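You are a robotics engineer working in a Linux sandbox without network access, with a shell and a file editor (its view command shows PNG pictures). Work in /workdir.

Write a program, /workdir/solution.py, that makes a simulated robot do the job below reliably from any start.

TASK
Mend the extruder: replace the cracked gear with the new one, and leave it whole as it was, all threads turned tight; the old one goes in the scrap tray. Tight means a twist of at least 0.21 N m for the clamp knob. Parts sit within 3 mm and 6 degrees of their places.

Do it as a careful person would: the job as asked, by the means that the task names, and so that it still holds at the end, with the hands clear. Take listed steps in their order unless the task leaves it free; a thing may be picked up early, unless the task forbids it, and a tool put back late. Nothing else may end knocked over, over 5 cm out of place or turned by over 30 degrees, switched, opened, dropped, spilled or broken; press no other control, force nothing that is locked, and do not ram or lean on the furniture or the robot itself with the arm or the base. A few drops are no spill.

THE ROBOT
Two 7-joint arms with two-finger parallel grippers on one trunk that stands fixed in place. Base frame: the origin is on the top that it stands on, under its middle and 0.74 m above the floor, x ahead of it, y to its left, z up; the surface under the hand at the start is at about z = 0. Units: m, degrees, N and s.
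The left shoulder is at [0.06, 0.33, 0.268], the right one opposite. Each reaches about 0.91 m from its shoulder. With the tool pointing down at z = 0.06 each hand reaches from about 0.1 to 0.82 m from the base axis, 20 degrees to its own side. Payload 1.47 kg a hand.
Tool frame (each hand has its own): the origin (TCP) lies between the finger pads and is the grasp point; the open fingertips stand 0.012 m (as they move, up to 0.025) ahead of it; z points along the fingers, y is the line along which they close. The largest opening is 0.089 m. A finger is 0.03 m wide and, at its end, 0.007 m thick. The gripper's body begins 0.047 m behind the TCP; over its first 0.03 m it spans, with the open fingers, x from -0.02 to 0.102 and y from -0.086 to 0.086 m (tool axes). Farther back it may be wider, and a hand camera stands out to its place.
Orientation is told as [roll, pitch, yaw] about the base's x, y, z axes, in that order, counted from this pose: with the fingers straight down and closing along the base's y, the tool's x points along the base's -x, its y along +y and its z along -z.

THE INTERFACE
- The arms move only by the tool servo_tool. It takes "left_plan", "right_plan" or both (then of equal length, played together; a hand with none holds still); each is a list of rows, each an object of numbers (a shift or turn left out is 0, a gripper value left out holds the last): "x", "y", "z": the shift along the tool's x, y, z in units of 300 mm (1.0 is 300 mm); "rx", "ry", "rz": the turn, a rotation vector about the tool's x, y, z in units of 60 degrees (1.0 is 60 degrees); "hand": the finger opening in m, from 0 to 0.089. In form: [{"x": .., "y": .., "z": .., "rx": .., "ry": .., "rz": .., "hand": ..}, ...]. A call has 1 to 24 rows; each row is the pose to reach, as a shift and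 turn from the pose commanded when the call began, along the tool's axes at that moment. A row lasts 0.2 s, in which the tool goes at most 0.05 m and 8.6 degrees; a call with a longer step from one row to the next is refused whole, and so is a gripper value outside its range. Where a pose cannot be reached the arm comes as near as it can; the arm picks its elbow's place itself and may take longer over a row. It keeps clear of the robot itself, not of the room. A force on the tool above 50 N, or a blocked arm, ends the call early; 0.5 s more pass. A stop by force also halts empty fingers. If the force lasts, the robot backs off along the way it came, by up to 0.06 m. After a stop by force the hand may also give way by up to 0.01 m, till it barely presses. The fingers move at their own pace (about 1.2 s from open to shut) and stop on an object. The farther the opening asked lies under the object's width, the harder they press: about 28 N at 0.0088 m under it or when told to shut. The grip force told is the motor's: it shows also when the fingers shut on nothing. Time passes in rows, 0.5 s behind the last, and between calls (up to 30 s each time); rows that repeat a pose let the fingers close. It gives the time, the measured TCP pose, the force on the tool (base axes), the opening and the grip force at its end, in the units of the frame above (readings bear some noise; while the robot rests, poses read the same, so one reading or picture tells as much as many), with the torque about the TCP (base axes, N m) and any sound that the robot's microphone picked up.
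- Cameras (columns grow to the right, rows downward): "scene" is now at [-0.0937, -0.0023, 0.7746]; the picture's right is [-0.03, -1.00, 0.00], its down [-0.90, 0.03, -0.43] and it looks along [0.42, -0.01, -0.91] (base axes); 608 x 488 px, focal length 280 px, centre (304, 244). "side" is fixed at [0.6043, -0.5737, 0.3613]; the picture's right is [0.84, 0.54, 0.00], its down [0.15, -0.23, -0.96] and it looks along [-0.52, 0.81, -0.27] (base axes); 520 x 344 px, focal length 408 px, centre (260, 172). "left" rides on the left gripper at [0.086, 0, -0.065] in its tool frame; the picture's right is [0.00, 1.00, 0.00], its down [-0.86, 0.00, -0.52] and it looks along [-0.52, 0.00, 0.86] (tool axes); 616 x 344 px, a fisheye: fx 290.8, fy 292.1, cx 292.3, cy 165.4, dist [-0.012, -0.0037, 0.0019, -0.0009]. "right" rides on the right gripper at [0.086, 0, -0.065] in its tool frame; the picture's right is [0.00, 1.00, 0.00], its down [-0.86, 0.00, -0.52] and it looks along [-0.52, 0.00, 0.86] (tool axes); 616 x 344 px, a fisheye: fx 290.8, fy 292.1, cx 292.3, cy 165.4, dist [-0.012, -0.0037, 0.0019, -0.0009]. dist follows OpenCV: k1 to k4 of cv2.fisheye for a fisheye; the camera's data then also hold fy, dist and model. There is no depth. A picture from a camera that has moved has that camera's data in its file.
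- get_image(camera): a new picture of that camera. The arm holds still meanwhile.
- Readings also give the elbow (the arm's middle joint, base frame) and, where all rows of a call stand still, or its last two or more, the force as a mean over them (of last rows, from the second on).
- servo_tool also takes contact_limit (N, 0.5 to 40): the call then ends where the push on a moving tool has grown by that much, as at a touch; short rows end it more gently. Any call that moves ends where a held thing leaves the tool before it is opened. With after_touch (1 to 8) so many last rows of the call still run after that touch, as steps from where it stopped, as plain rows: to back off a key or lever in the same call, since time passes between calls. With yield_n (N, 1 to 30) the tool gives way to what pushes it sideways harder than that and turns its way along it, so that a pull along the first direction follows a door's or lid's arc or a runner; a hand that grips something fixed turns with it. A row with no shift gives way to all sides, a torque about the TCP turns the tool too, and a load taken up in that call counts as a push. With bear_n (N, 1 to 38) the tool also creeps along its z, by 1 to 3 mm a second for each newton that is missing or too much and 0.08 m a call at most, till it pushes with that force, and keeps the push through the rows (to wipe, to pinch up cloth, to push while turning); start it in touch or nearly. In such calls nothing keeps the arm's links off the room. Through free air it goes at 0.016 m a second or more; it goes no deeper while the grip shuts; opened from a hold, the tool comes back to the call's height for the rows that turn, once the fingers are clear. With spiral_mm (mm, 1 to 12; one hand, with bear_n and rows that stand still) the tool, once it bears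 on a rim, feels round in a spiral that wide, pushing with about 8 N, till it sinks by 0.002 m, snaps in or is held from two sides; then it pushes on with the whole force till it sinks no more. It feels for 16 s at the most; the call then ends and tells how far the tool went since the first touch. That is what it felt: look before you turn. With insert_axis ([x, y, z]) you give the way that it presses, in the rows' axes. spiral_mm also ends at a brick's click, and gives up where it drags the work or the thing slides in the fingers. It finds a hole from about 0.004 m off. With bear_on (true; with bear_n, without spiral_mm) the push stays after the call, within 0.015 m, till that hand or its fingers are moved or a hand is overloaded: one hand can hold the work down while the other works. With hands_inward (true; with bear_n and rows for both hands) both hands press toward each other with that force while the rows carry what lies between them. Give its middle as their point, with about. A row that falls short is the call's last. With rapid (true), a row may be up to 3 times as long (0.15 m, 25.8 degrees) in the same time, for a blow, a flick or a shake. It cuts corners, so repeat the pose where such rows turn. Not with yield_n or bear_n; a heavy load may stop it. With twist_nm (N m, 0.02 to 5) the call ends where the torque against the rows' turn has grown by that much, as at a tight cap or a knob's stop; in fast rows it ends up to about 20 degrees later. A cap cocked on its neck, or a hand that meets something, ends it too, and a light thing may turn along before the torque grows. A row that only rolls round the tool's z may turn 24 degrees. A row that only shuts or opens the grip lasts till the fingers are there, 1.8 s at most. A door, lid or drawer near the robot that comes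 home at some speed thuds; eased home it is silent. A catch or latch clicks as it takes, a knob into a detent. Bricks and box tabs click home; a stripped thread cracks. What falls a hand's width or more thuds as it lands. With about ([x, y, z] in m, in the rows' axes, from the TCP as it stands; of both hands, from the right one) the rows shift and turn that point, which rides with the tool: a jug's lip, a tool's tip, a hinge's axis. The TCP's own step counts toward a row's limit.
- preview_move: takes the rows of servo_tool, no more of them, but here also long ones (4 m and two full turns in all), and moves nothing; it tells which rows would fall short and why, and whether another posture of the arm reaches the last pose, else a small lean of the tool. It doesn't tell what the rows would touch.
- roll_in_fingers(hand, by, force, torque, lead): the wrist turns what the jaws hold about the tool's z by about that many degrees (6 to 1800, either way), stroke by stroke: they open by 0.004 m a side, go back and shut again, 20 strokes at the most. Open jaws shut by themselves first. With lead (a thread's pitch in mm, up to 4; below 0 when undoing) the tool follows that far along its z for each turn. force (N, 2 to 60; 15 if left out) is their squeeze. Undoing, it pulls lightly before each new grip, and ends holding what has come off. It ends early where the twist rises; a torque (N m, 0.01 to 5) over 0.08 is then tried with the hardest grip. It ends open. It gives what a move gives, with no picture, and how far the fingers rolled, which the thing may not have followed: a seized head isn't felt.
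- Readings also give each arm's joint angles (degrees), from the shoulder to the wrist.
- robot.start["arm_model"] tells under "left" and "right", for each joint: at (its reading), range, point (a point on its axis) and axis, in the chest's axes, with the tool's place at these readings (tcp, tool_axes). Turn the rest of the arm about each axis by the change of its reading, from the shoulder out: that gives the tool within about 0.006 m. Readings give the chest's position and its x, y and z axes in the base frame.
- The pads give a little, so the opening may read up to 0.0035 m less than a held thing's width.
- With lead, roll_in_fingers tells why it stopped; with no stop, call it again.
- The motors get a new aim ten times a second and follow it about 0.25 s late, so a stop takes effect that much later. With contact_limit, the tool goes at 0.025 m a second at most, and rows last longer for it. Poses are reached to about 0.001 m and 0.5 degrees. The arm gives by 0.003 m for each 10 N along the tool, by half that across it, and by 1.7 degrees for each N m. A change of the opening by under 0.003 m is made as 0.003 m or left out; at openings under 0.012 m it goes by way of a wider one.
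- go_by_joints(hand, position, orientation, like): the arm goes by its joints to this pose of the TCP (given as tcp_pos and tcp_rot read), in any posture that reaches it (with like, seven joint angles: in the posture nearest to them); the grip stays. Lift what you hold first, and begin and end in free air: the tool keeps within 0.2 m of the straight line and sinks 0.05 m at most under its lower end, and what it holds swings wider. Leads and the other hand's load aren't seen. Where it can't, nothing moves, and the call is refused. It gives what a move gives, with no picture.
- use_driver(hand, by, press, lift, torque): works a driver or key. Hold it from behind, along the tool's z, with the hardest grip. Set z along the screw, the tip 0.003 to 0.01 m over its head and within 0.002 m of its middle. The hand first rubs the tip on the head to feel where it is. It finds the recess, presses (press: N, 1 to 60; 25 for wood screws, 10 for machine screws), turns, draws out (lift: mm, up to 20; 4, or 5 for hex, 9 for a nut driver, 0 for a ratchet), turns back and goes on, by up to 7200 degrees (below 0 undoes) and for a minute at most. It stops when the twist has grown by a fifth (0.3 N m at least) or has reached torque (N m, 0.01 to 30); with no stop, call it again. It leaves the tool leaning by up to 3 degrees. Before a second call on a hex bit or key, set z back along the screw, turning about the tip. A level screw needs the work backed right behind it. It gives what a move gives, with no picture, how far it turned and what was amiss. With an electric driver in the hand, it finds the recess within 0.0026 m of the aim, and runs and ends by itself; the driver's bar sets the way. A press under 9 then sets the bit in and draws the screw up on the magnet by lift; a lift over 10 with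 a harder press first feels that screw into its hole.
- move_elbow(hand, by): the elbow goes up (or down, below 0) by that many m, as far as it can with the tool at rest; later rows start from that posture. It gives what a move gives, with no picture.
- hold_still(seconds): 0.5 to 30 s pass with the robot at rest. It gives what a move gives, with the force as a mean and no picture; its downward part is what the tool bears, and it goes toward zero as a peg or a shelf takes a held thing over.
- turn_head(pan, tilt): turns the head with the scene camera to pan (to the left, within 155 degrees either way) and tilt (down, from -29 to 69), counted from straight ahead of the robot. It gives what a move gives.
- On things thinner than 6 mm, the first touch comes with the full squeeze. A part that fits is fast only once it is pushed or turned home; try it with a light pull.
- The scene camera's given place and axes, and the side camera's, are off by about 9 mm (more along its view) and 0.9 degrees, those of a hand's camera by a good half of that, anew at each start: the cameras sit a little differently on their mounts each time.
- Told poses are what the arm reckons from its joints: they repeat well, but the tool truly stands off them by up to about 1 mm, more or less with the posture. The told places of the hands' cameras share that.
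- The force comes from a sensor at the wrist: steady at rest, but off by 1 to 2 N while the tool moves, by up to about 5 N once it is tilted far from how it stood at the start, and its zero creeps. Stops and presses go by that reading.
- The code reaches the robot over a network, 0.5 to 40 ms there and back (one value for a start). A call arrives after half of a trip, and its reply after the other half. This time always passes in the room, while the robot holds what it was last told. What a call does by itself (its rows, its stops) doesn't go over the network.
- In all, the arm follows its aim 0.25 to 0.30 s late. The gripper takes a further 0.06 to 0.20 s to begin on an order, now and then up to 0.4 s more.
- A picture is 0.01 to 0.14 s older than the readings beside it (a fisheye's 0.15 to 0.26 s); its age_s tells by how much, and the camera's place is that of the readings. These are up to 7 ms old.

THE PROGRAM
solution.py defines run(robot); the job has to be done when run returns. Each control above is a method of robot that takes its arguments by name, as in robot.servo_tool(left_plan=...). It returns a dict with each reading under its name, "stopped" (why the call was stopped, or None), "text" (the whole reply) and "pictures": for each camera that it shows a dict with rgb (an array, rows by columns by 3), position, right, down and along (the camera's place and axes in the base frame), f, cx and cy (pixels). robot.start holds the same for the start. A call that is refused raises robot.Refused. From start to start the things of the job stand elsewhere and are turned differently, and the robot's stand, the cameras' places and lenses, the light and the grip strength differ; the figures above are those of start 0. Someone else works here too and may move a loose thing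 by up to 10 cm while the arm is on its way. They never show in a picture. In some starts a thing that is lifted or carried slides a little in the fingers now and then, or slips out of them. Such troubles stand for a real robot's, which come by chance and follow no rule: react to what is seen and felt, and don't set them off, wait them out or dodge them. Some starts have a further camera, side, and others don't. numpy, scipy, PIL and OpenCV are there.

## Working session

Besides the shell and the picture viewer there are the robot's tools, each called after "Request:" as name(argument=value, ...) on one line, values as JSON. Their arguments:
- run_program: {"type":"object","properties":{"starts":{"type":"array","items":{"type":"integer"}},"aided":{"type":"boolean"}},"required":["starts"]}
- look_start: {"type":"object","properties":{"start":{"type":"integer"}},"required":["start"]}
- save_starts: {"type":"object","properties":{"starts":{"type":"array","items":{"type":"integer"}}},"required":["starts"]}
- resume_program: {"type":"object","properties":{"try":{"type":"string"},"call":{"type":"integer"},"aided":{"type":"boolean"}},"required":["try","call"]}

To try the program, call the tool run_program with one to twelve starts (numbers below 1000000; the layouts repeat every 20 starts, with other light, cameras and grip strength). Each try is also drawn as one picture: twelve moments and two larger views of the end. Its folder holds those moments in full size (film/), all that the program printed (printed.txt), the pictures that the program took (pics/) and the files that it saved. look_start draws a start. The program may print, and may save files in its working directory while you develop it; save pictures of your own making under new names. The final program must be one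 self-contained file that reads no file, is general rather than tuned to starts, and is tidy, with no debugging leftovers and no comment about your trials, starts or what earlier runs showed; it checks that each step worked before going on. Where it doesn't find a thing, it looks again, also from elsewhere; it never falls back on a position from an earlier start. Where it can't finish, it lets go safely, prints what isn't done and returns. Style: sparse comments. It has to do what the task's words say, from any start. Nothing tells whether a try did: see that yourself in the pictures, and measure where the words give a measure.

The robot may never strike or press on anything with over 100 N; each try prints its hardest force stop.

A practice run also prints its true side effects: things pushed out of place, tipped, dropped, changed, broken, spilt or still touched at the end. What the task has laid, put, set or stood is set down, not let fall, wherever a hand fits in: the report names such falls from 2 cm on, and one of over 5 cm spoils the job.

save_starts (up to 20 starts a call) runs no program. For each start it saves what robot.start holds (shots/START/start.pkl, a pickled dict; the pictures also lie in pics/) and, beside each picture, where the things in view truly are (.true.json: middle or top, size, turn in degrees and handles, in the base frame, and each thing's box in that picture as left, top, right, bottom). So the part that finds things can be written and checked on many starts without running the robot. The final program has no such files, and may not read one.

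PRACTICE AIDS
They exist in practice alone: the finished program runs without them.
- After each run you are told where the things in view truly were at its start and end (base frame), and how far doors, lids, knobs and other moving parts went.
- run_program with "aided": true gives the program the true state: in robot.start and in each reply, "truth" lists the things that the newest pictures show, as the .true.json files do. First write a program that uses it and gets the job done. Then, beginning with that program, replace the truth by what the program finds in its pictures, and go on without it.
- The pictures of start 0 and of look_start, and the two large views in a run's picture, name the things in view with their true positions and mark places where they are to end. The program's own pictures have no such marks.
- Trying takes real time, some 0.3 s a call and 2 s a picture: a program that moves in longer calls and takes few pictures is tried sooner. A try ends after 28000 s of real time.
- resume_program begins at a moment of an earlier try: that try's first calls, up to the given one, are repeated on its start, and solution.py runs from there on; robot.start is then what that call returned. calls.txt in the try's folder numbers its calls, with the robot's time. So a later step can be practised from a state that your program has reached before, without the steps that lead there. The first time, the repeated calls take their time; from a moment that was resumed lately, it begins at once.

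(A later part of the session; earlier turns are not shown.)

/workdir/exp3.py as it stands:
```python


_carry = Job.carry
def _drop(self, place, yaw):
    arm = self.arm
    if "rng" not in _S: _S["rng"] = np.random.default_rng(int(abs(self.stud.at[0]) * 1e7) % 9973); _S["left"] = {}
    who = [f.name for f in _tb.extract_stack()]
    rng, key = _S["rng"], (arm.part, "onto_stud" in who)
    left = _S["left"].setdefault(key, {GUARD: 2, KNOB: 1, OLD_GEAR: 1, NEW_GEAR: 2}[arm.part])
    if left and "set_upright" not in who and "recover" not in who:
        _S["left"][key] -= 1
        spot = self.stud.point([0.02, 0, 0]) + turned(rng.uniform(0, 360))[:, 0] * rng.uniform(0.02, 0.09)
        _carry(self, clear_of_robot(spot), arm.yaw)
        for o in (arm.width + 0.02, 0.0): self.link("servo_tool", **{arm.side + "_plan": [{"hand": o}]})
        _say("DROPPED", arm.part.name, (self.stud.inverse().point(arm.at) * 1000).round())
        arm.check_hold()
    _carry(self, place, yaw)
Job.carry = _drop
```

Request:
run_program(starts=[1,6,9,11], aided=true)

```text
start 1: the program ran to its end; ended at 1349 s after 988 calls; force stops 0; side effects: none; picture: runs/034_start1/film.png
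truly, at the start (base frame, m): new gear middle [0.277, -0.291, 0.012], turned -83.0 degrees; gear guard middle [0.27, -0.111, 0.088], turned -90.0 degrees; clamp knob middle [0.27, -0.132, 0.099], turned -90.0 degrees; cracked gear middle [0.27, -0.132, 0.072], turned -82.0 degrees; scrap top [0.28, 0.08, 0.004], turned -90.0 degrees; wireless module middle [0.325, -0.46, 0.007], turned -84.0 degrees; scrap tray middle [0.28, 0.08, 0.014], turned -90.0 degrees; stepper driver middle [0.32, -0.525, 0.012], turned -78.0 degrees; stepper driver middle [0.26, -0.465, 0.012], turned 90.0 degrees; stepper driver middle [0.26, -0.525, 0.012], turned -98.0 degrees; stepper driver middle [0.2, -0.465, 0.012], turned 0.0 degrees; leaflet middle [0.549, -0.71, 0.133], turned -90.0 degrees; stepper driver middle [0.2, -0.525, 0.012], turned -90.0 degrees
truly, at the end (base frame, m): new gear middle [0.27, -0.132, 0.072], turned -69.0 degrees; gear guard middle [0.27, -0.111, 0.088], turned -90.0 degrees; clamp knob middle [0.27, -0.132, 0.099], turned 128.0 degrees; cracked gear middle [0.281, 0.079, 0.016], turned -100.0 degrees; scrap top [0.28, 0.08, 0.004], turned -90.0 degrees; scrap tray middle [0.28, 0.08, 0.014], turned -90.0 degrees; stepper driver middle [0.26, -0.465, 0.012], turned 90.0 degrees; wireless module middle [0.325, -0.46, 0.007], turned -84.0 degrees; stepper driver middle [0.2, -0.465, 0.012], turned 0.0 degrees; stepper driver middle [0.26, -0.525, 0.012], turned -98.0 degrees; stepper driver middle [0.32, -0.525, 0.012], turned -78.0 degrees; stepper driver middle [0.2, -0.525, 0.012], turned -90.0 degrees
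Trying again: the knob left the fingers
Trying again: the guard left the fingers
Trying again: the cracked gear left the fingers
Trying again: the fingers did not close on the cracked gear
Trying again: stopped in row 1 (left hand): the arm was blocked (forearm on something outside); the commanded pose is now the measured one
Trying again: stopped in row 1 (left hand): the arm was blocked (forearm on something outside); the commanded pose is now the measured one
Trying again: stopped in row 1 (left hand): the arm was blocked (forearm on something outside); the commanded pose is now the measured one
Trying again: stopped in row 1 (left hand): the arm was blocked (forearm on something outside); the commanded pose is now the measured one
Trying again: stopped in row 1 (left hand): the arm was blocked (forearm on something outside); the commanded pose is now the measured one
Trying again: the new gear left the fingers
Trying again: the new gear left the fingers
Trying again: the new gear lay badly
Trying again: the guard lay badly
Trying again: the guard left the fingers
Trying again: the guard left the fingers
Trying again: the knob lay badly
Trying again: the knob lay badly
Trying again: the knob lay badly
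Trying again: the knob left the fingers
Trying again: the knob lay badly
Trying again: the knob lay badly
The extruder is mended.

start 6: the program ran to its end; ended at 665 s after 551 calls; force stops 0; side effects: ex worn was dropped, not set down; picture: runs/034_start6/film.png
truly, at the start (base frame, m): new gear middle [0.252, -0.201, 0.012], turned -70.0 degrees; gear guard middle [0.22, -0.061, 0.088], turned -90.0 degrees; clamp knob middle [0.22, -0.082, 0.099], turned -90.0 degrees; cracked gear middle [0.22, -0.082, 0.072], turned -82.0 degrees; scrap top [0.23, 0.13, 0.004], turned -90.0 degrees; wireless module middle [0.275, -0.41, 0.007], turned -84.0 degrees; stepper driver middle [0.27, -0.475, 0.012], turned -78.0 degrees; scrap tray middle [0.23, 0.13, 0.014], turned -90.0 degrees; stepper driver middle [0.21, -0.415, 0.012], turned 90.0 degrees; stepper driver middle [0.21, -0.475, 0.012], turned -98.0 degrees; leaflet middle [0.499, -0.66, 0.133], turned -90.0 degrees; stepper driver middle [0.15, -0.415, 0.012], turned 0.0 degrees; stepper driver middle [0.15, -0.475, 0.012], turned -90.0 degrees
truly, at the end (base frame, m): 
Trying again: the knob left the fingers
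Trying again: the guard left the fingers
Trying again: the cracked gear left the fingers
Trying again: the fingers did not close on the cracked gear
Trying again: the fingers did not close on the cracked gear
Trying again: the fingers did not close on the cracked gear
Trying again: the fingers did not close on the cracked gear
Trying again: the fingers did not close on the cracked gear
Trying again: the fingers did not close on the cracked gear
Trying again: the fingers did not close on the cracked gear
Trying again: the fingers did not close on the cracked gear
Trying again: the fingers did not close on the cracked gear
Trying again: the fingers did not close on the cracked gear
Trying again: the fingers did not close on the cracked gear
Stopped: the fingers did not close on the cracked gear. Not done: put the cracked gear in the scrap tray; fit the new gear; put the guard back; screw the knob on tight.

start 9: the program ran to its end; ended at 644 s after 497 calls; force stops 0; side effects: none; picture: runs/034_start9/film.png
truly, at the start (base frame, m): new gear middle [0.179, -0.073, 0.012], turned 66.0 degrees; gear guard middle [0.32, -0.011, 0.088], turned -90.0 degrees; clamp knob middle [0.32, -0.032, 0.099], turned -90.0 degrees; cracked gear middle [0.32, -0.032, 0.072], turned -82.0 degrees; scrap top [0.33, 0.18, 0.004], turned -90.0 degrees; scrap tray middle [0.33, 0.18, 0.014], turned -90.0 degrees; wireless module middle [0.375, -0.36, 0.007], turned -84.0 degrees; stepper driver middle [0.31, -0.365, 0.012], turned 90.0 degrees; stepper driver middle [0.25, -0.365, 0.012], turned 0.0 degrees; stepper driver middle [0.37, -0.425, 0.012], turned -78.0 degrees; stepper driver middle [0.31, -0.425, 0.012], turned -98.0 degrees; stepper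 driver middle [0.25, -0.425, 0.012], turned -90.0 degrees
truly, at the end (base frame, m): new gear middle [0.127, 0.227, 0.012], turned -24.0 degrees; gear guard middle [0.24, -0.015, 0.004], turned -78.0 degrees; clamp knob middle [0.1, 0.021, 0.007], turned 34.0 degrees; cracked gear middle [0.329, 0.18, 0.016], turned 14.0 degrees; scrap top [0.33, 0.18, 0.004], turned -90.0 degrees; scrap tray middle [0.33, 0.18, 0.014], turned -90.0 degrees
Trying again: the knob left the fingers
Trying again: the guard left the fingers
Trying again: the cracked gear left the fingers
Trying again: the cracked gear lay badly
Trying again: the new gear left the fingers
Trying again: the new gear lay badly
Trying again: the new gear lay badly
Trying again: the new gear lay badly
Trying again: the new gear lay badly
Trying again: the new gear left the fingers
Trying again: go_by_joints was refused: it found no way there; nothing moved
Trying again: go_by_joints was refused: it found no way there; nothing moved
Trying again: go_by_joints was refused: it found no way there; nothing moved
Trying again: go_by_joints was refused: it found no way there; nothing moved
Trying again: go_by_joints was refused: it found no way there; nothing moved
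Trying again: go_by_joints was refused: it found no way there; nothing moved
Stopped: go_by_joints was refused: it found no way there; nothing moved. Not done: fit the new gear; put the guard back; screw the knob on tight.

start 11: the program ran to its end; ended at 1421 s after 1008 calls; force stops 1, the hardest at 50 N; side effects: none; picture: runs/034_start11/film.png
truly, at the start (base frame, m): new gear middle [0.318, -0.102, 0.012], turned 43.0 degrees; gear guard middle [0.32, 0.089, 0.088], turned -90.0 degrees; clamp knob middle [0.32, 0.068, 0.099], turned -90.0 degrees; cracked gear middle [0.32, 0.068, 0.072], turned -82.0 degrees; scrap top [0.33, 0.28, 0.004], turned -90.0 degrees; scrap tray middle [0.33, 0.28, 0.014], turned -90.0 degrees; wireless module middle [0.375, -0.26, 0.007], turned -84.0 degrees; stepper driver middle [0.31, -0.265, 0.012], turned 90.0 degrees
truly, at the end (base frame, m): new gear middle [0.32, 0.068, 0.072], turned -174.0 degrees; gear guard middle [0.32, 0.089, 0.088], turned -90.0 degrees; clamp knob middle [0.32, 0.068, 0.099], turned 163.0 degrees; cracked gear middle [0.332, 0.281, 0.016], turned 162.0 degrees; scrap top [0.332, 0.283, 0.004], turned -90.0 degrees; scrap tray middle [0.332, 0.283, 0.014], turned -90.0 degrees; stepper driver middle [0.31, -0.265, 0.012], turned 90.0 degrees; wireless module middle [0.375, -0.26, 0.007], turned -84.0 degrees; stepper driver middle [0.25, -0.265, 0.012], turned 0.0 degrees; stepper driver middle [0.31, -0.325, 0.012], turned -98.0 degrees; stepper driver middle [0.37, -0.325, 0.012], turned -78.0 degrees; stepper driver middle [0.25, -0.325, 0.012], turned -90.0 degrees
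Trying again: the knob left the fingers
Trying again: the guard left the fingers
Trying again: the cracked gear left the fingers
Trying again: the new gear left the fingers
Trying again: the new gear lay badly
Trying again: the new gear left the fingers
Trying again: the new gear lay badly
Trying again: the guard lay badly
Trying again: the guard lay badly
Trying again: the guard left the fingers
Trying again: the guard left the fingers
Trying again: the guard lay badly
Trying again: the guard lay badly
Trying again: the guard is no longer where it was
Trying again: the guard is no longer where it was
Trying again: the guard lay badly
Trying again: the knob lay badly
Trying again: the knob left the fingers
Trying again: the knob lay badly
Trying again: the knob lay badly
Trying again: the knob lay badly
The extruder is mended.
```

```bash
cd /workdir && ls && wc -l p1.py p2.py dbg.py exp3.py && cat p1.py
```

```text
cal.py
col.py
dbg.py
dev.py
ed.py
exp1.py
exp2.py
exp3.py
exp4.py
full.py
g1.py
g2.py
g3.py
gfit.py
lib.py
logs.py
mont.py
p1.py
p1_v1.py
p1_v2.py
p2.py
p2_v1.py
p2_v2.py
pics
pr.py
probe.py
probe2.py
runs
shots
solution.py
start0
t.py
tr.sh
tv.py
v
vis.py
walls.py
  453 p1.py
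  773 p2.py
   70 dbg.py
   18 exp3.py
 1314 total
"""Replaces the extruder's cracked gear.

Knob, guard and old gear come off; the new gear, the guard and the knob go back on.
Parts are found by colour and measured by fitting their outlines to the hand camera's pictures.
Lengths are in metres and angles in degrees.
"""
from collections import namedtuple
from itertools import product

import cv2
import numpy as np
from scipy.optimize import least_squares
from scipy.spatial.transform import Rotation

MM = 0.001
UP = np.array([0.0, 0.0, 1.0])

DECK, STUD_TOP = 0.060, 0.100
GUARD_SEAT, KNOB_SEAT, KNOB_LOOSE = 0.084, 0.092, 0.099
GUARD_OFFSET, PIN_OFFSET = 0.021, 0.039  # from the guard's middle to its two holes
TRAY_FLOOR, TRAY_RIM = 0.004, 0.028
PITCH = 0.00125
TOOTH = 15.0
TORQUE_SOUGHT, TORQUE_ENOUGH = 0.35, 0.25  # N m

CARRY = 0.118  # height of a carried part's underside
HOVER, TRAVEL = 0.16, 0.19
WIDE_OPEN = 0.089
TIPS = 0.025  # from the grasp point to the fingertips
WRIST_SWING, WRIST_LIMIT = 130.0, 165.0
EASY_REACH = (0.30, 0.68)  # from the shoulder; any nearer, the elbow swings out behind it
STRAINED = -0.08
ASKEW = 10.0
TILT_RANGE = (-42.0, 62.0)  # of the hand on the table; above zero its camera is raised
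TRIES = 12


class Hitch(Exception):
    """Something went wrong that another attempt may get past."""


class GiveUp(Exception):
    """The job can't be finished."""


# ---------------------------------------------------------------- geometry

def wrap(angle, period=360.0):
    return (angle + period / 2) % period - period / 2


def apart(a, b):
    return float(np.linalg.norm(a[:2] - b[:2]))


def level(point, z):
    return np.array([point[0], point[1], z])


def bearing(vector):
    return float(np.degrees(np.arctan2(vector[1], vector[0])))


def turned(yaw, pitch=0.0, roll=0.0):
    return Rotation.from_euler("xyz", [roll, pitch, yaw], degrees=True).as_matrix()


def tool_axes(yaw, pitch=0.0, roll=0.0):
    return turned(yaw, pitch, roll) @ np.diag([-1.0, 1.0, -1.0])


class Pose(namedtuple("Pose", "at axes")):
    """The middle of a part's underside, and its axes."""

    @property
    def yaw(self):
        return bearing(self.axes[:, 0])

    @property
    def lean(self):
        return float(np.degrees(np.arccos(np.clip(self.axes[2, 2], -1, 1))))

    def point(self, local):
        return self.at + np.asarray(local) @ self.axes.T

    def moved(self, step):
        turn = Rotation.from_rotvec(step[3:], degrees=True).as_matrix()
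        return Pose(self.point(step[:3]), self.axes @ turn)

    def carrying(self, other):
        return Pose(self.point(other.at), self.axes @ other.axes)

    def inverse(self):
        return Pose(-self.at @ self.axes, self.axes.T)


def spread(x=0.0, y=0.0, z=0.0, roll=0.0, pitch=0.0, yaw=0.0):
    """How far a pose may be off, given in mm and degrees."""
    return np.array([x * MM, y * MM, z * MM, roll, pitch, yaw])


def block(x, y, z):
    """Points that fill the box with these ranges."""
    lines = [np.linspace(a, b, 2 + int((b - a) / 0.012)) for a, b in (x, y, z)]
    return np.stack(np.meshgrid(*lines), -1).reshape(-1, 3)


# ---------------------------------------------------------------- parts

def disc(radius):
    return lambda q: np.hypot(q[..., 0], q[..., 1]) - radius


def rectangle(a, b):
    return lambda q: np.maximum(abs(q[..., 0]) - a, abs(q[..., 1]) - b)


def toothed(q, tip=0.0262, root=0.0221):
    r = np.hypot(q[..., 0], q[..., 1])
    across = r * abs(wrap(np.arctan2(q[..., 1], q[..., 0]), np.radians(TOOTH)))
    flank = 0.92 * (across - 0.0002 - 0.42 * (tip - r))
    return np.minimum(r - root, np.maximum(r - tip, flank))


def convex_outline(section):
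    grid = np.mgrid[-0.06:0.06:MM / 2, -0.06:0.06:MM / 2].reshape(2, -1).T
    return cv2.convexHull(np.float32(grid[section(grid) < 0]))[:, 0]


class Part:
    """solids: (bottom, top, signed distance to the section); shade: RGB weights that set its edges off,
    or None to go by its colour; width, grip: where the fingers hold it."""

    def __init__(self, name, colour, shade, solids, half, area, middle, width=0.0, grip=0.0):
        self.name, self.colour, self.shade, self.solids = name, colour, shade, solids
        self.half, self.area, self.middle, self.width, self.grip = half, area, middle, width, grip
        self.height = solids[-1][1]
        self.round = half[0] == half[1]
        self.radius = half[0] if self.round else float(np.hypot(*half))
        self.girth = 3.5 * np.sqrt(area)
        points = block((-half[0], half[0]), (-half[1], half[1]), (0, self.height))
        self.points = points[np.hypot(points[:, 0], points[:, 1]) < 1.1 * self.radius]
        self.shell = np.array([[x, y, z] for *ends, section in solids for x, y in convex_outline(section) for z in ends])


GEAR_SOLIDS = [(0.0, 0.009, toothed), (0.009, 0.0228, disc(0.0113))]
KNOB = Part("knob", "black", (-0.5, -0.5, 0), [(0.0, 0.006, disc(0.008)), (0.0058, 0.014, disc(0.0147))],
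            (0.015, 0.015), 6.8e-4, 0.010, width=0.030, grip=0.0272)
GUARD = Part("guard", "amber", (1, 0, -1), [(0.0, 0.008, rectangle(0.049, 0.026))],
             (0.049, 0.026), 4.6e-3, 0.004, width=0.052, grip=0.0238)
OLD_GEAR = Part("cracked gear", "yellow", None, GEAR_SOLIDS, (0.026, 0.026), 1.9e-3, 0.005, width=0.0227, grip=0.0362)
NEW_GEAR = Part("new gear", "green", None, GEAR_SOLIDS, (0.026, 0.026), 1.9e-3, 0.005, width=0.0227, grip=0.0362)
TRAY = Part("scrap tray", "red", None, [(0.0, TRAY_RIM, rectangle(0.055, 0.050))], (0.055, 0.050), 1.1e-2, 0.014)

# The bare extruder, from the stud's foot towards the guard's pin.
EXTRUDER = np.vstack([block((-0.053, 0.078), (-0.042, 0.042), (0.0, 0.009)),
                      block((-0.075, 0.100), (-0.012, 0.012), (0.0, 0.009)),
                      block((-0.033, 0.067), (-0.028, 0.028), (0.012, DECK)),
                      block((-0.004, 0.004), (-0.004, 0.004), (DECK, STUD_TOP)),
                      block((0.055, 0.065), (-0.005, 0.005), (DECK, STUD_TOP))])

# The head's mast and the arms' columns: x, y and radius.
POSTS = [(0.025, 0.0, 0.03), (0.06, 0.33, 0.068), (0.06, -0.33, 0.068)]
ROBOT = np.vstack([block((0.0, 0.095), (-0.03, 0.03), (0.0, 0.03))] +
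                  [[x, y, z] + r * turned(angle)[:, 0]
                   for (x, y, r), z, angle in product(POSTS, np.arange(0, 0.33, 0.03), range(0, 360, 12))])


def clear_of_robot(point):
    """The point, moved ahead till the hand has room to turn there."""
    ahead = [x + np.sqrt((r + 0.13) ** 2 - (point[1] - y) ** 2) for x, y, r in POSTS if abs(point[1] - y) < r + 0.13]
    return np.array([max([point[0], *ahead]), point[1], point[2]])


# ---------------------------------------------------------------- vision

Blob = namedtuple("Blob", "ray size fill outline")


class View:
    """A white-balanced picture and its camera, corrected for the way it sits on its mount."""

    def __init__(self, picture, mount=np.zeros(6), bias=np.zeros(3)):
        rgb = cv2.GaussianBlur(np.float32(picture["rgb"]), (0, 0), 0.6)
        lit = rgb[rgb.min(2) >= np.median(rgb.min(2))] + 1
        self.rgb = rgb / np.median(lit / lit[:, 1:2], 0)
        self.told = Pose(bias + picture["position"],
                         np.column_stack([picture[key] for key in ("right", "down", "along")]))
        self.eye = self.told.moved(mount)
        self.focal = np.array([picture["f"], picture.get("fy", picture["f"])])
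        self.centre = np.array([picture["cx"], picture["cy"]])
        self.fisheye = picture["dist"] if picture.get("model") == "fisheye" else None
        self.found = {}

    def bend(self, angle):
        return 1 + sum(k * angle ** (2 * i + 2) for i, k in enumerate(self.fisheye))

    def project(self, points):
        q = self.eye.inverse().point(points)
        r = np.linalg.norm(q[..., :2], axis=-1, keepdims=True) + 1e-12
        angle = np.arctan2(r, q[..., 2:])
        out = np.tan(np.minimum(angle, 1.5)) if self.fisheye is None else angle * self.bend(angle)
        return self.centre + self.focal * q[..., :2] * out / r

    def rays(self, pixels):
        m = (pixels - self.centre) / self.focal
        r = np.linalg.norm(m, axis=-1, keepdims=True) + 1e-12
        angle = np.arctan(r) if self.fisheye is None else r / self.bend(r / self.bend(r))
        return np.concatenate([m / r * np.sin(angle), np.cos(angle)], -1) @ self.eye.axes.T

    def hit(self, rays, z):
        return self.eye.at + rays * (z - self.eye.at[2]) / np.minimum(rays[..., 2:], -0.05)

    def sample(self, points):
        """The logarithm of the colours seen at a grid of points."""
        return cv2.remap(np.log(self.rgb + 4), np.float32(self.project(points)), None, cv2.INTER_LINEAR)

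    def tint(self, colour):
        """Above zero where the picture has this colour."""
        r, g, b = np.moveaxis(np.log(self.rgb + 4), -1, 0)
        if colour == "black":
            top = np.max([r, g, b], 0)
            window = np.ones((25, 25) if self.fisheye is None else (101, 101), np.uint8)
            around = cv2.morphologyEx(top, cv2.MORPH_CLOSE, window)
            return np.min([around - top - 0.75, 0.35 - (g - r), 0.8 - (r - g)], 0)
        return np.min({
            "green": [g - r - 0.42, g - b - 0.35],
            "red": [r - g - 0.85],
            "yellow": [g - b - 0.8, 0.5 - (r - g), r - g + 0.2],
            "amber": [r - g - 0.11, 0.7 - (r - g), g - b - 0.16, r - b - 0.38, 0.95 - (g - b)],
        }[colour], 0)

    def blobs(self, colour):
        mask = np.uint8(self.tint(colour) > 0)
        size = 3 if self.fisheye is None else 9
        solid = cv2.morphologyEx(mask, cv2.MORPH_OPEN, cv2.getStructuringElement(cv2.MORPH_ELLIPSE, (size, size)))
        blobs = []
        for contour in cv2.findContours(solid, cv2.RETR_EXTERNAL, cv2.CHAIN_APPROX_NONE)[0]:
            hull = cv2.convexHull(contour)
            moments = cv2.moments(hull)
            if moments["m00"] < 30:
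                continue
            inside = cv2.fillConvexPoly(np.zeros_like(mask), hull, 1) > 0
            outline = self.rays(np.float64(hull[:, 0]))
            ray = self.rays(np.array([moments["m10"], moments["m01"]]) / moments["m00"])
            solid_angle = np.linalg.norm(np.cross(outline, np.roll(outline, 1, 0)).sum(0)) / 2
            blobs.append(Blob(ray, solid_angle, mask[inside].mean(), outline))
        return blobs

    def misfit(self, blob, part, place):
        """How unlike the part a blob is if it lies at this place; good under about 0.6."""
        area = blob.size * np.sum((place - self.eye.at) ** 2)
        return abs(np.log(area / part.area)) + 2 * max(0.0, 0.85 - blob.fill)

    def sightings(self, part, z):
        """Places at height z where something looks like the part, the likeliest first."""
        seen = [(self.hit(blob.ray, z + part.middle), blob) for blob in self.blobs(part.colour)]
        seen = [(self.misfit(blob, part, place), place, blob) for place, blob in seen
                if place[0] > 0.04 and np.hypot(*place[:2]) < 0.75]
        return [(level(place, z), blob) for misfit, place, blob in sorted(seen, key=lambda s: s[0]) if misfit < 0.8]

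    def long_way(self, blob, z):
        """The yaw of a blob's longer side."""
        _, (a, b), angle = cv2.minAreaRect(np.float32(self.hit(blob.outline, z)[:, :2] / MM))
        return angle if a > b else angle + 90

    def knob_on_guard(self):
        """The knob's pose, with x towards the guard's far end, if the two are seen together."""
        knobs = [at for at, _ in self.sightings(KNOB, KNOB_SEAT)]
        for guard, blob in self.sightings(GUARD, GUARD_SEAT):
            for knob in sorted(knobs, key=lambda at: abs(apart(at, guard) - GUARD_OFFSET)):
                if apart(knob, guard) < 0.04:
                    towards = bearing(guard - knob)
                    return Pose(knob, turned(towards + wrap(self.long_way(blob, GUARD_SEAT) - towards, 180)))

    def edges(self, part):
        """Edge points to a fraction of a pixel, with normals that point into the part."""
        if part not in self.found:
            if part.shade is None:
                image = 200 * np.clip(self.tint(part.colour), -0.25, 0.25)
            else:
                image = self.rgb @ part.shade
            image = cv2.GaussianBlur(np.float32(image), (0, 0), 0.7)
            gx, gy = cv2.Sobel(image, cv2.CV_32F, 1, 0), cv2.Sobel(image, cv2.CV_32F, 0, 1)
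            rows, columns = np.nonzero(cv2.Canny(np.int16(gx), np.int16(gy), 20, 36, L2gradient=True))
            steep = np.hypot(gx, gy)
            pixels = np.float32(np.column_stack([columns, rows]))
            normals = np.column_stack([gx[rows, columns], gy[rows, columns]]) / steep[rows, columns, None]
            if len(pixels):
                a, b, c = (cv2.remap(steep, (pixels + k * normals)[None, :32000], None, cv2.INTER_CUBIC)[0]
                           for k in (-1, 0, 1))
                shift = np.clip(0.5 * (a - c) / np.minimum(a - 2 * b + c, -1e-3), -0.7, 0.7)
                pixels, normals = pixels[:32000] + normals[:32000] * shift[:, None], normals[:32000]
            self.found[part] = pixels, normals
        return self.found[part]

    def scale(self, pose):
        return self.focal[0] / np.linalg.norm(pose.at - self.eye.at)

    def outside(self, part, pose, pixels):
        """About how many pixels each point lies outside the part's outline."""
        eye, rays = pose.inverse().point(self.eye.at), self.rays(pixels) @ pose.axes
        gap = np.inf
        for bottom, top, section in part.solids:
            z = np.linspace(bottom, top, 12)[:, None, None]
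            gap = np.minimum(gap, section(eye[:2] + rays[:, :2] * (z - eye[2]) / rays[:, 2:]).min(0))
        return gap * self.scale(pose)

    def match(self, part, pose, gate):
        """The edge points within so many pixels of the part's outline that run along it."""
        pixels, normals = self.edges(part)
        limit = 1.4 * (part.radius + part.height / 2) * self.scale(pose) + gate
        near = np.linalg.norm(pixels - self.project(pose.point(UP * part.height / 2)), axis=1) < limit
        pixels, normals = pixels[near], normals[near]
        outer, inner = (self.outside(part, pose, pixels + k * normals) for k in (-1, 1))
        slope = (outer - inner) / 2
        good = (slope > 0.5) & (abs(outer + inner) / 2 < gate * slope)
        return pixels[good], slope[good]


MOUNT_SPREAD = spread(5, 5, 8, 0.5, 0.5, 0.5)


def fit(views, things, mount=None, gates=(6, 5, 4, 3, 2, 2, 1.5, 1.5)):
    """Moves things, each (part, pose, spread), till their outlines lie on the edges in the views.

    With a mount given, the camera's mount is fitted along with them.
    Returns the poses, the share of each outline that was found, and the mount.
    """
    spreads = np.concatenate([s for _, _, s in things] + [MOUNT_SPREAD * (mount is not None)])
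    free = np.eye(len(spreads))[spreads > 0] * spreads
    x = np.zeros(len(free))

    def arrange(x):
        steps = (x @ free).reshape(-1, 6)
        if mount is not None:
            for view in views:
                view.eye = view.told.moved(mount + steps[-1])
        return [(part, pose.moved(step)) for (part, pose, _), step in zip(things, steps)]

    def residuals(x, matches):
        pairs = product(arrange(x), views)
        return np.concatenate([view.outside(*thing, pixels) / slope
                               for (thing, view), (pixels, slope) in zip(pairs, matches)])

    for gate in gates:
        matches = [view.match(*thing, gate) for thing, view in product(arrange(x), views)]
        r = residuals(x, matches)
        jacobian = np.column_stack([(residuals(x + 0.02 * e, matches) - r) / 0.02 for e in np.eye(len(x))])
        weighted = jacobian.T * 0.15 / (1 + (2 * r / gate) ** 2)
        x = x - np.linalg.solve(weighted @ jacobian + np.eye(len(x)), weighted @ r + x)

    placed = arrange(x)
    shares = [np.mean([len(view.match(part, pose, 1.2)[0]) / (part.girth * view.scale(pose)) for view in views])
              for part, pose in placed]
    return [pose for _, pose in placed], shares, None if mount is None else mount + (x @ free)[-6:]


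def best_fit(views, part, starts, leeway):
    """The best fit of one part, and the share of its outline found; the first of the starts is the likeliest."""
    if part.solids is GEAR_SOLIDS:
        starts = [pose.moved(spread(yaw=k * TOOTH / 3)) for pose in starts for k in (0, 1, -1)]
    elif part is GUARD:
        starts = [pose.moved(spread(x=k * 4)) for pose in starts for k in (0, 1, -1)]
    fits = [fit(views, [(part, pose, leeway)]) for pose in starts]
    poses, shares, _ = max(fits, key=lambda result: result[1][0] * (1.1 if result is fits[0] else 1))
    return poses[0], shares[0]


def crossing(views, rays):
    """The point nearest to a ray from each view, and how far they miss it."""
    across = [np.eye(3) - np.outer(ray, ray) for ray in rays]
    point = np.linalg.solve(sum(across) + 1e-9 * np.eye(3), sum(a @ v.eye.at for a, v in zip(across, views)))
    return point, max(np.linalg.norm(a @ (point - v.eye.at)) for a, v in zip(across, views))


def triangulate(views, part, miss_allowed=0.008):
    """Rough poses of whatever looks like the part in all the views, the likeliest first."""
    found = []
    for blobs in product(*(view.blobs(part.colour) for view in views)):
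        point, miss = crossing(views, [blob.ray for blob in blobs])
        misfit = np.mean([view.misfit(blob, part, point) for view, blob in zip(views, blobs)])
        if miss < miss_allowed and misfit < 0.7 and -0.02 < point[2] < 0.14:
            yaw = 0.0 if part.round else views[0].long_way(blobs[0], point[2])
            found.append((misfit + 0.5 * miss / miss_allowed, Pose(point - UP * part.middle, turned(yaw))))
    return [pose for _, pose in sorted(found, key=lambda f: f[0])]


def fit_silhouette(views, part, rough):
    """The pose, at any lean, in which the part on the table best fills its blobs, and the miss in pixels."""
    middle = rough.point(UP * part.middle)
    ways = np.array([turned(angle)[:2, 0] for angle in range(0, 360, 15)]).T

    def extent(view, points):
        return (view.project(points) @ ways).max(0)

    blobs = [max(view.blobs(part.colour), key=lambda blob: blob.ray @ (middle - view.eye.at)) for view in views]
    seen = [extent(view, view.eye.at + blob.outline) for view, blob in zip(views, blobs)]

    def pose_at(x):
        axes = turned(x[3], x[4]) @ turned(x[5])
        return Pose(middle + x[:3] * MM - axes[:, 2] * part.middle, axes)

    def residuals(x):
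        shell = pose_at(x).point(part.shell)
        misses = [extent(view, shell) - edge - x[6] for view, edge in zip(views, seen)]
        return np.concatenate([*misses, [shell[:, 2].min() / MM, x[6]]])

    starts = [[0, 0, 0, yaw, lean, rough.yaw - yaw, 0] for yaw in range(0, 360, 90) for lean in (40, 90, 140)]
    best = min((least_squares(residuals, x, loss="soft_l1", x_scale=[1, 1, 1, 5, 5, 5, 1], max_nfev=25) for x in starts),
               key=lambda result: result.cost)
    return pose_at(best.x), np.mean(abs(best.fun))


def rough_mount(views, part, place):
    """The camera's mount and the part's place, from the middles of its blobs; its height is known."""
    rays = {}
    for view in views:
        for at, blob in sorted(view.sightings(part, place[2]), key=lambda seen: apart(seen[0], place))[:1]:
            if apart(at, place) < 0.035:
                rays[view] = blob.ray @ view.eye.axes
    if len(rays) < 3:
        raise Hitch(f"the {part.name} is in too few of the pictures")

    def residuals(x):
        for view in rays:
            view.eye = view.told.moved(x[2:] * MOUNT_SPREAD)
        hits = [view.hit(view.eye.axes @ ray, place[2] + part.middle) for view, ray in rays.items()]
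        return np.concatenate([*((hit - place)[:2] / MM - x[:2] for hit in hits), x[2:]])

    x = least_squares(residuals, np.zeros(8)).x
    return x[2:] * MOUNT_SPREAD, place + level(x * MM, 0)


def stud_hole_first(views, pose):
    """Turns the guard's pose so that its x runs from the stud's hole towards the pin's."""
    grid = np.stack(np.meshgrid(*[np.linspace(-0.003, 0.003, 7)] * 2, [0.007]), -1)[:, :, 0]

    def greyness(x):
        colours = np.mean([view.sample(pose.point(grid + [x, 0, 0])) for view in views], (0, 1, 2))
        return colours[2] - colours[0]

    evidence = sum(greyness(hole) - greyness(-hole) for hole in (-GUARD_OFFSET, PIN_OFFSET))
    return pose if evidence > 0 else pose.moved(spread(yaw=180))


def clutter(view):
    """Points on the table where the head camera sees anything but bare top."""
    x, y = np.meshgrid(np.arange(0.05, 0.7, 0.003), np.arange(-0.6, 0.6, 0.003))
    grid = np.dstack([x, y, np.full_like(x, 0.01)])
    plan = cv2.GaussianBlur(view.sample(grid), (0, 0), 1.0)
    steep = cv2.morphologyEx(plan, cv2.MORPH_GRADIENT, np.ones((3, 3), np.uint8)).max(2) > 0.2
    return (grid + 0.015 * UP)[::4, ::4][cv2.dilate(np.uint8(steep), np.ones((3, 3), np.uint8))[::4, ::4] > 0]
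```

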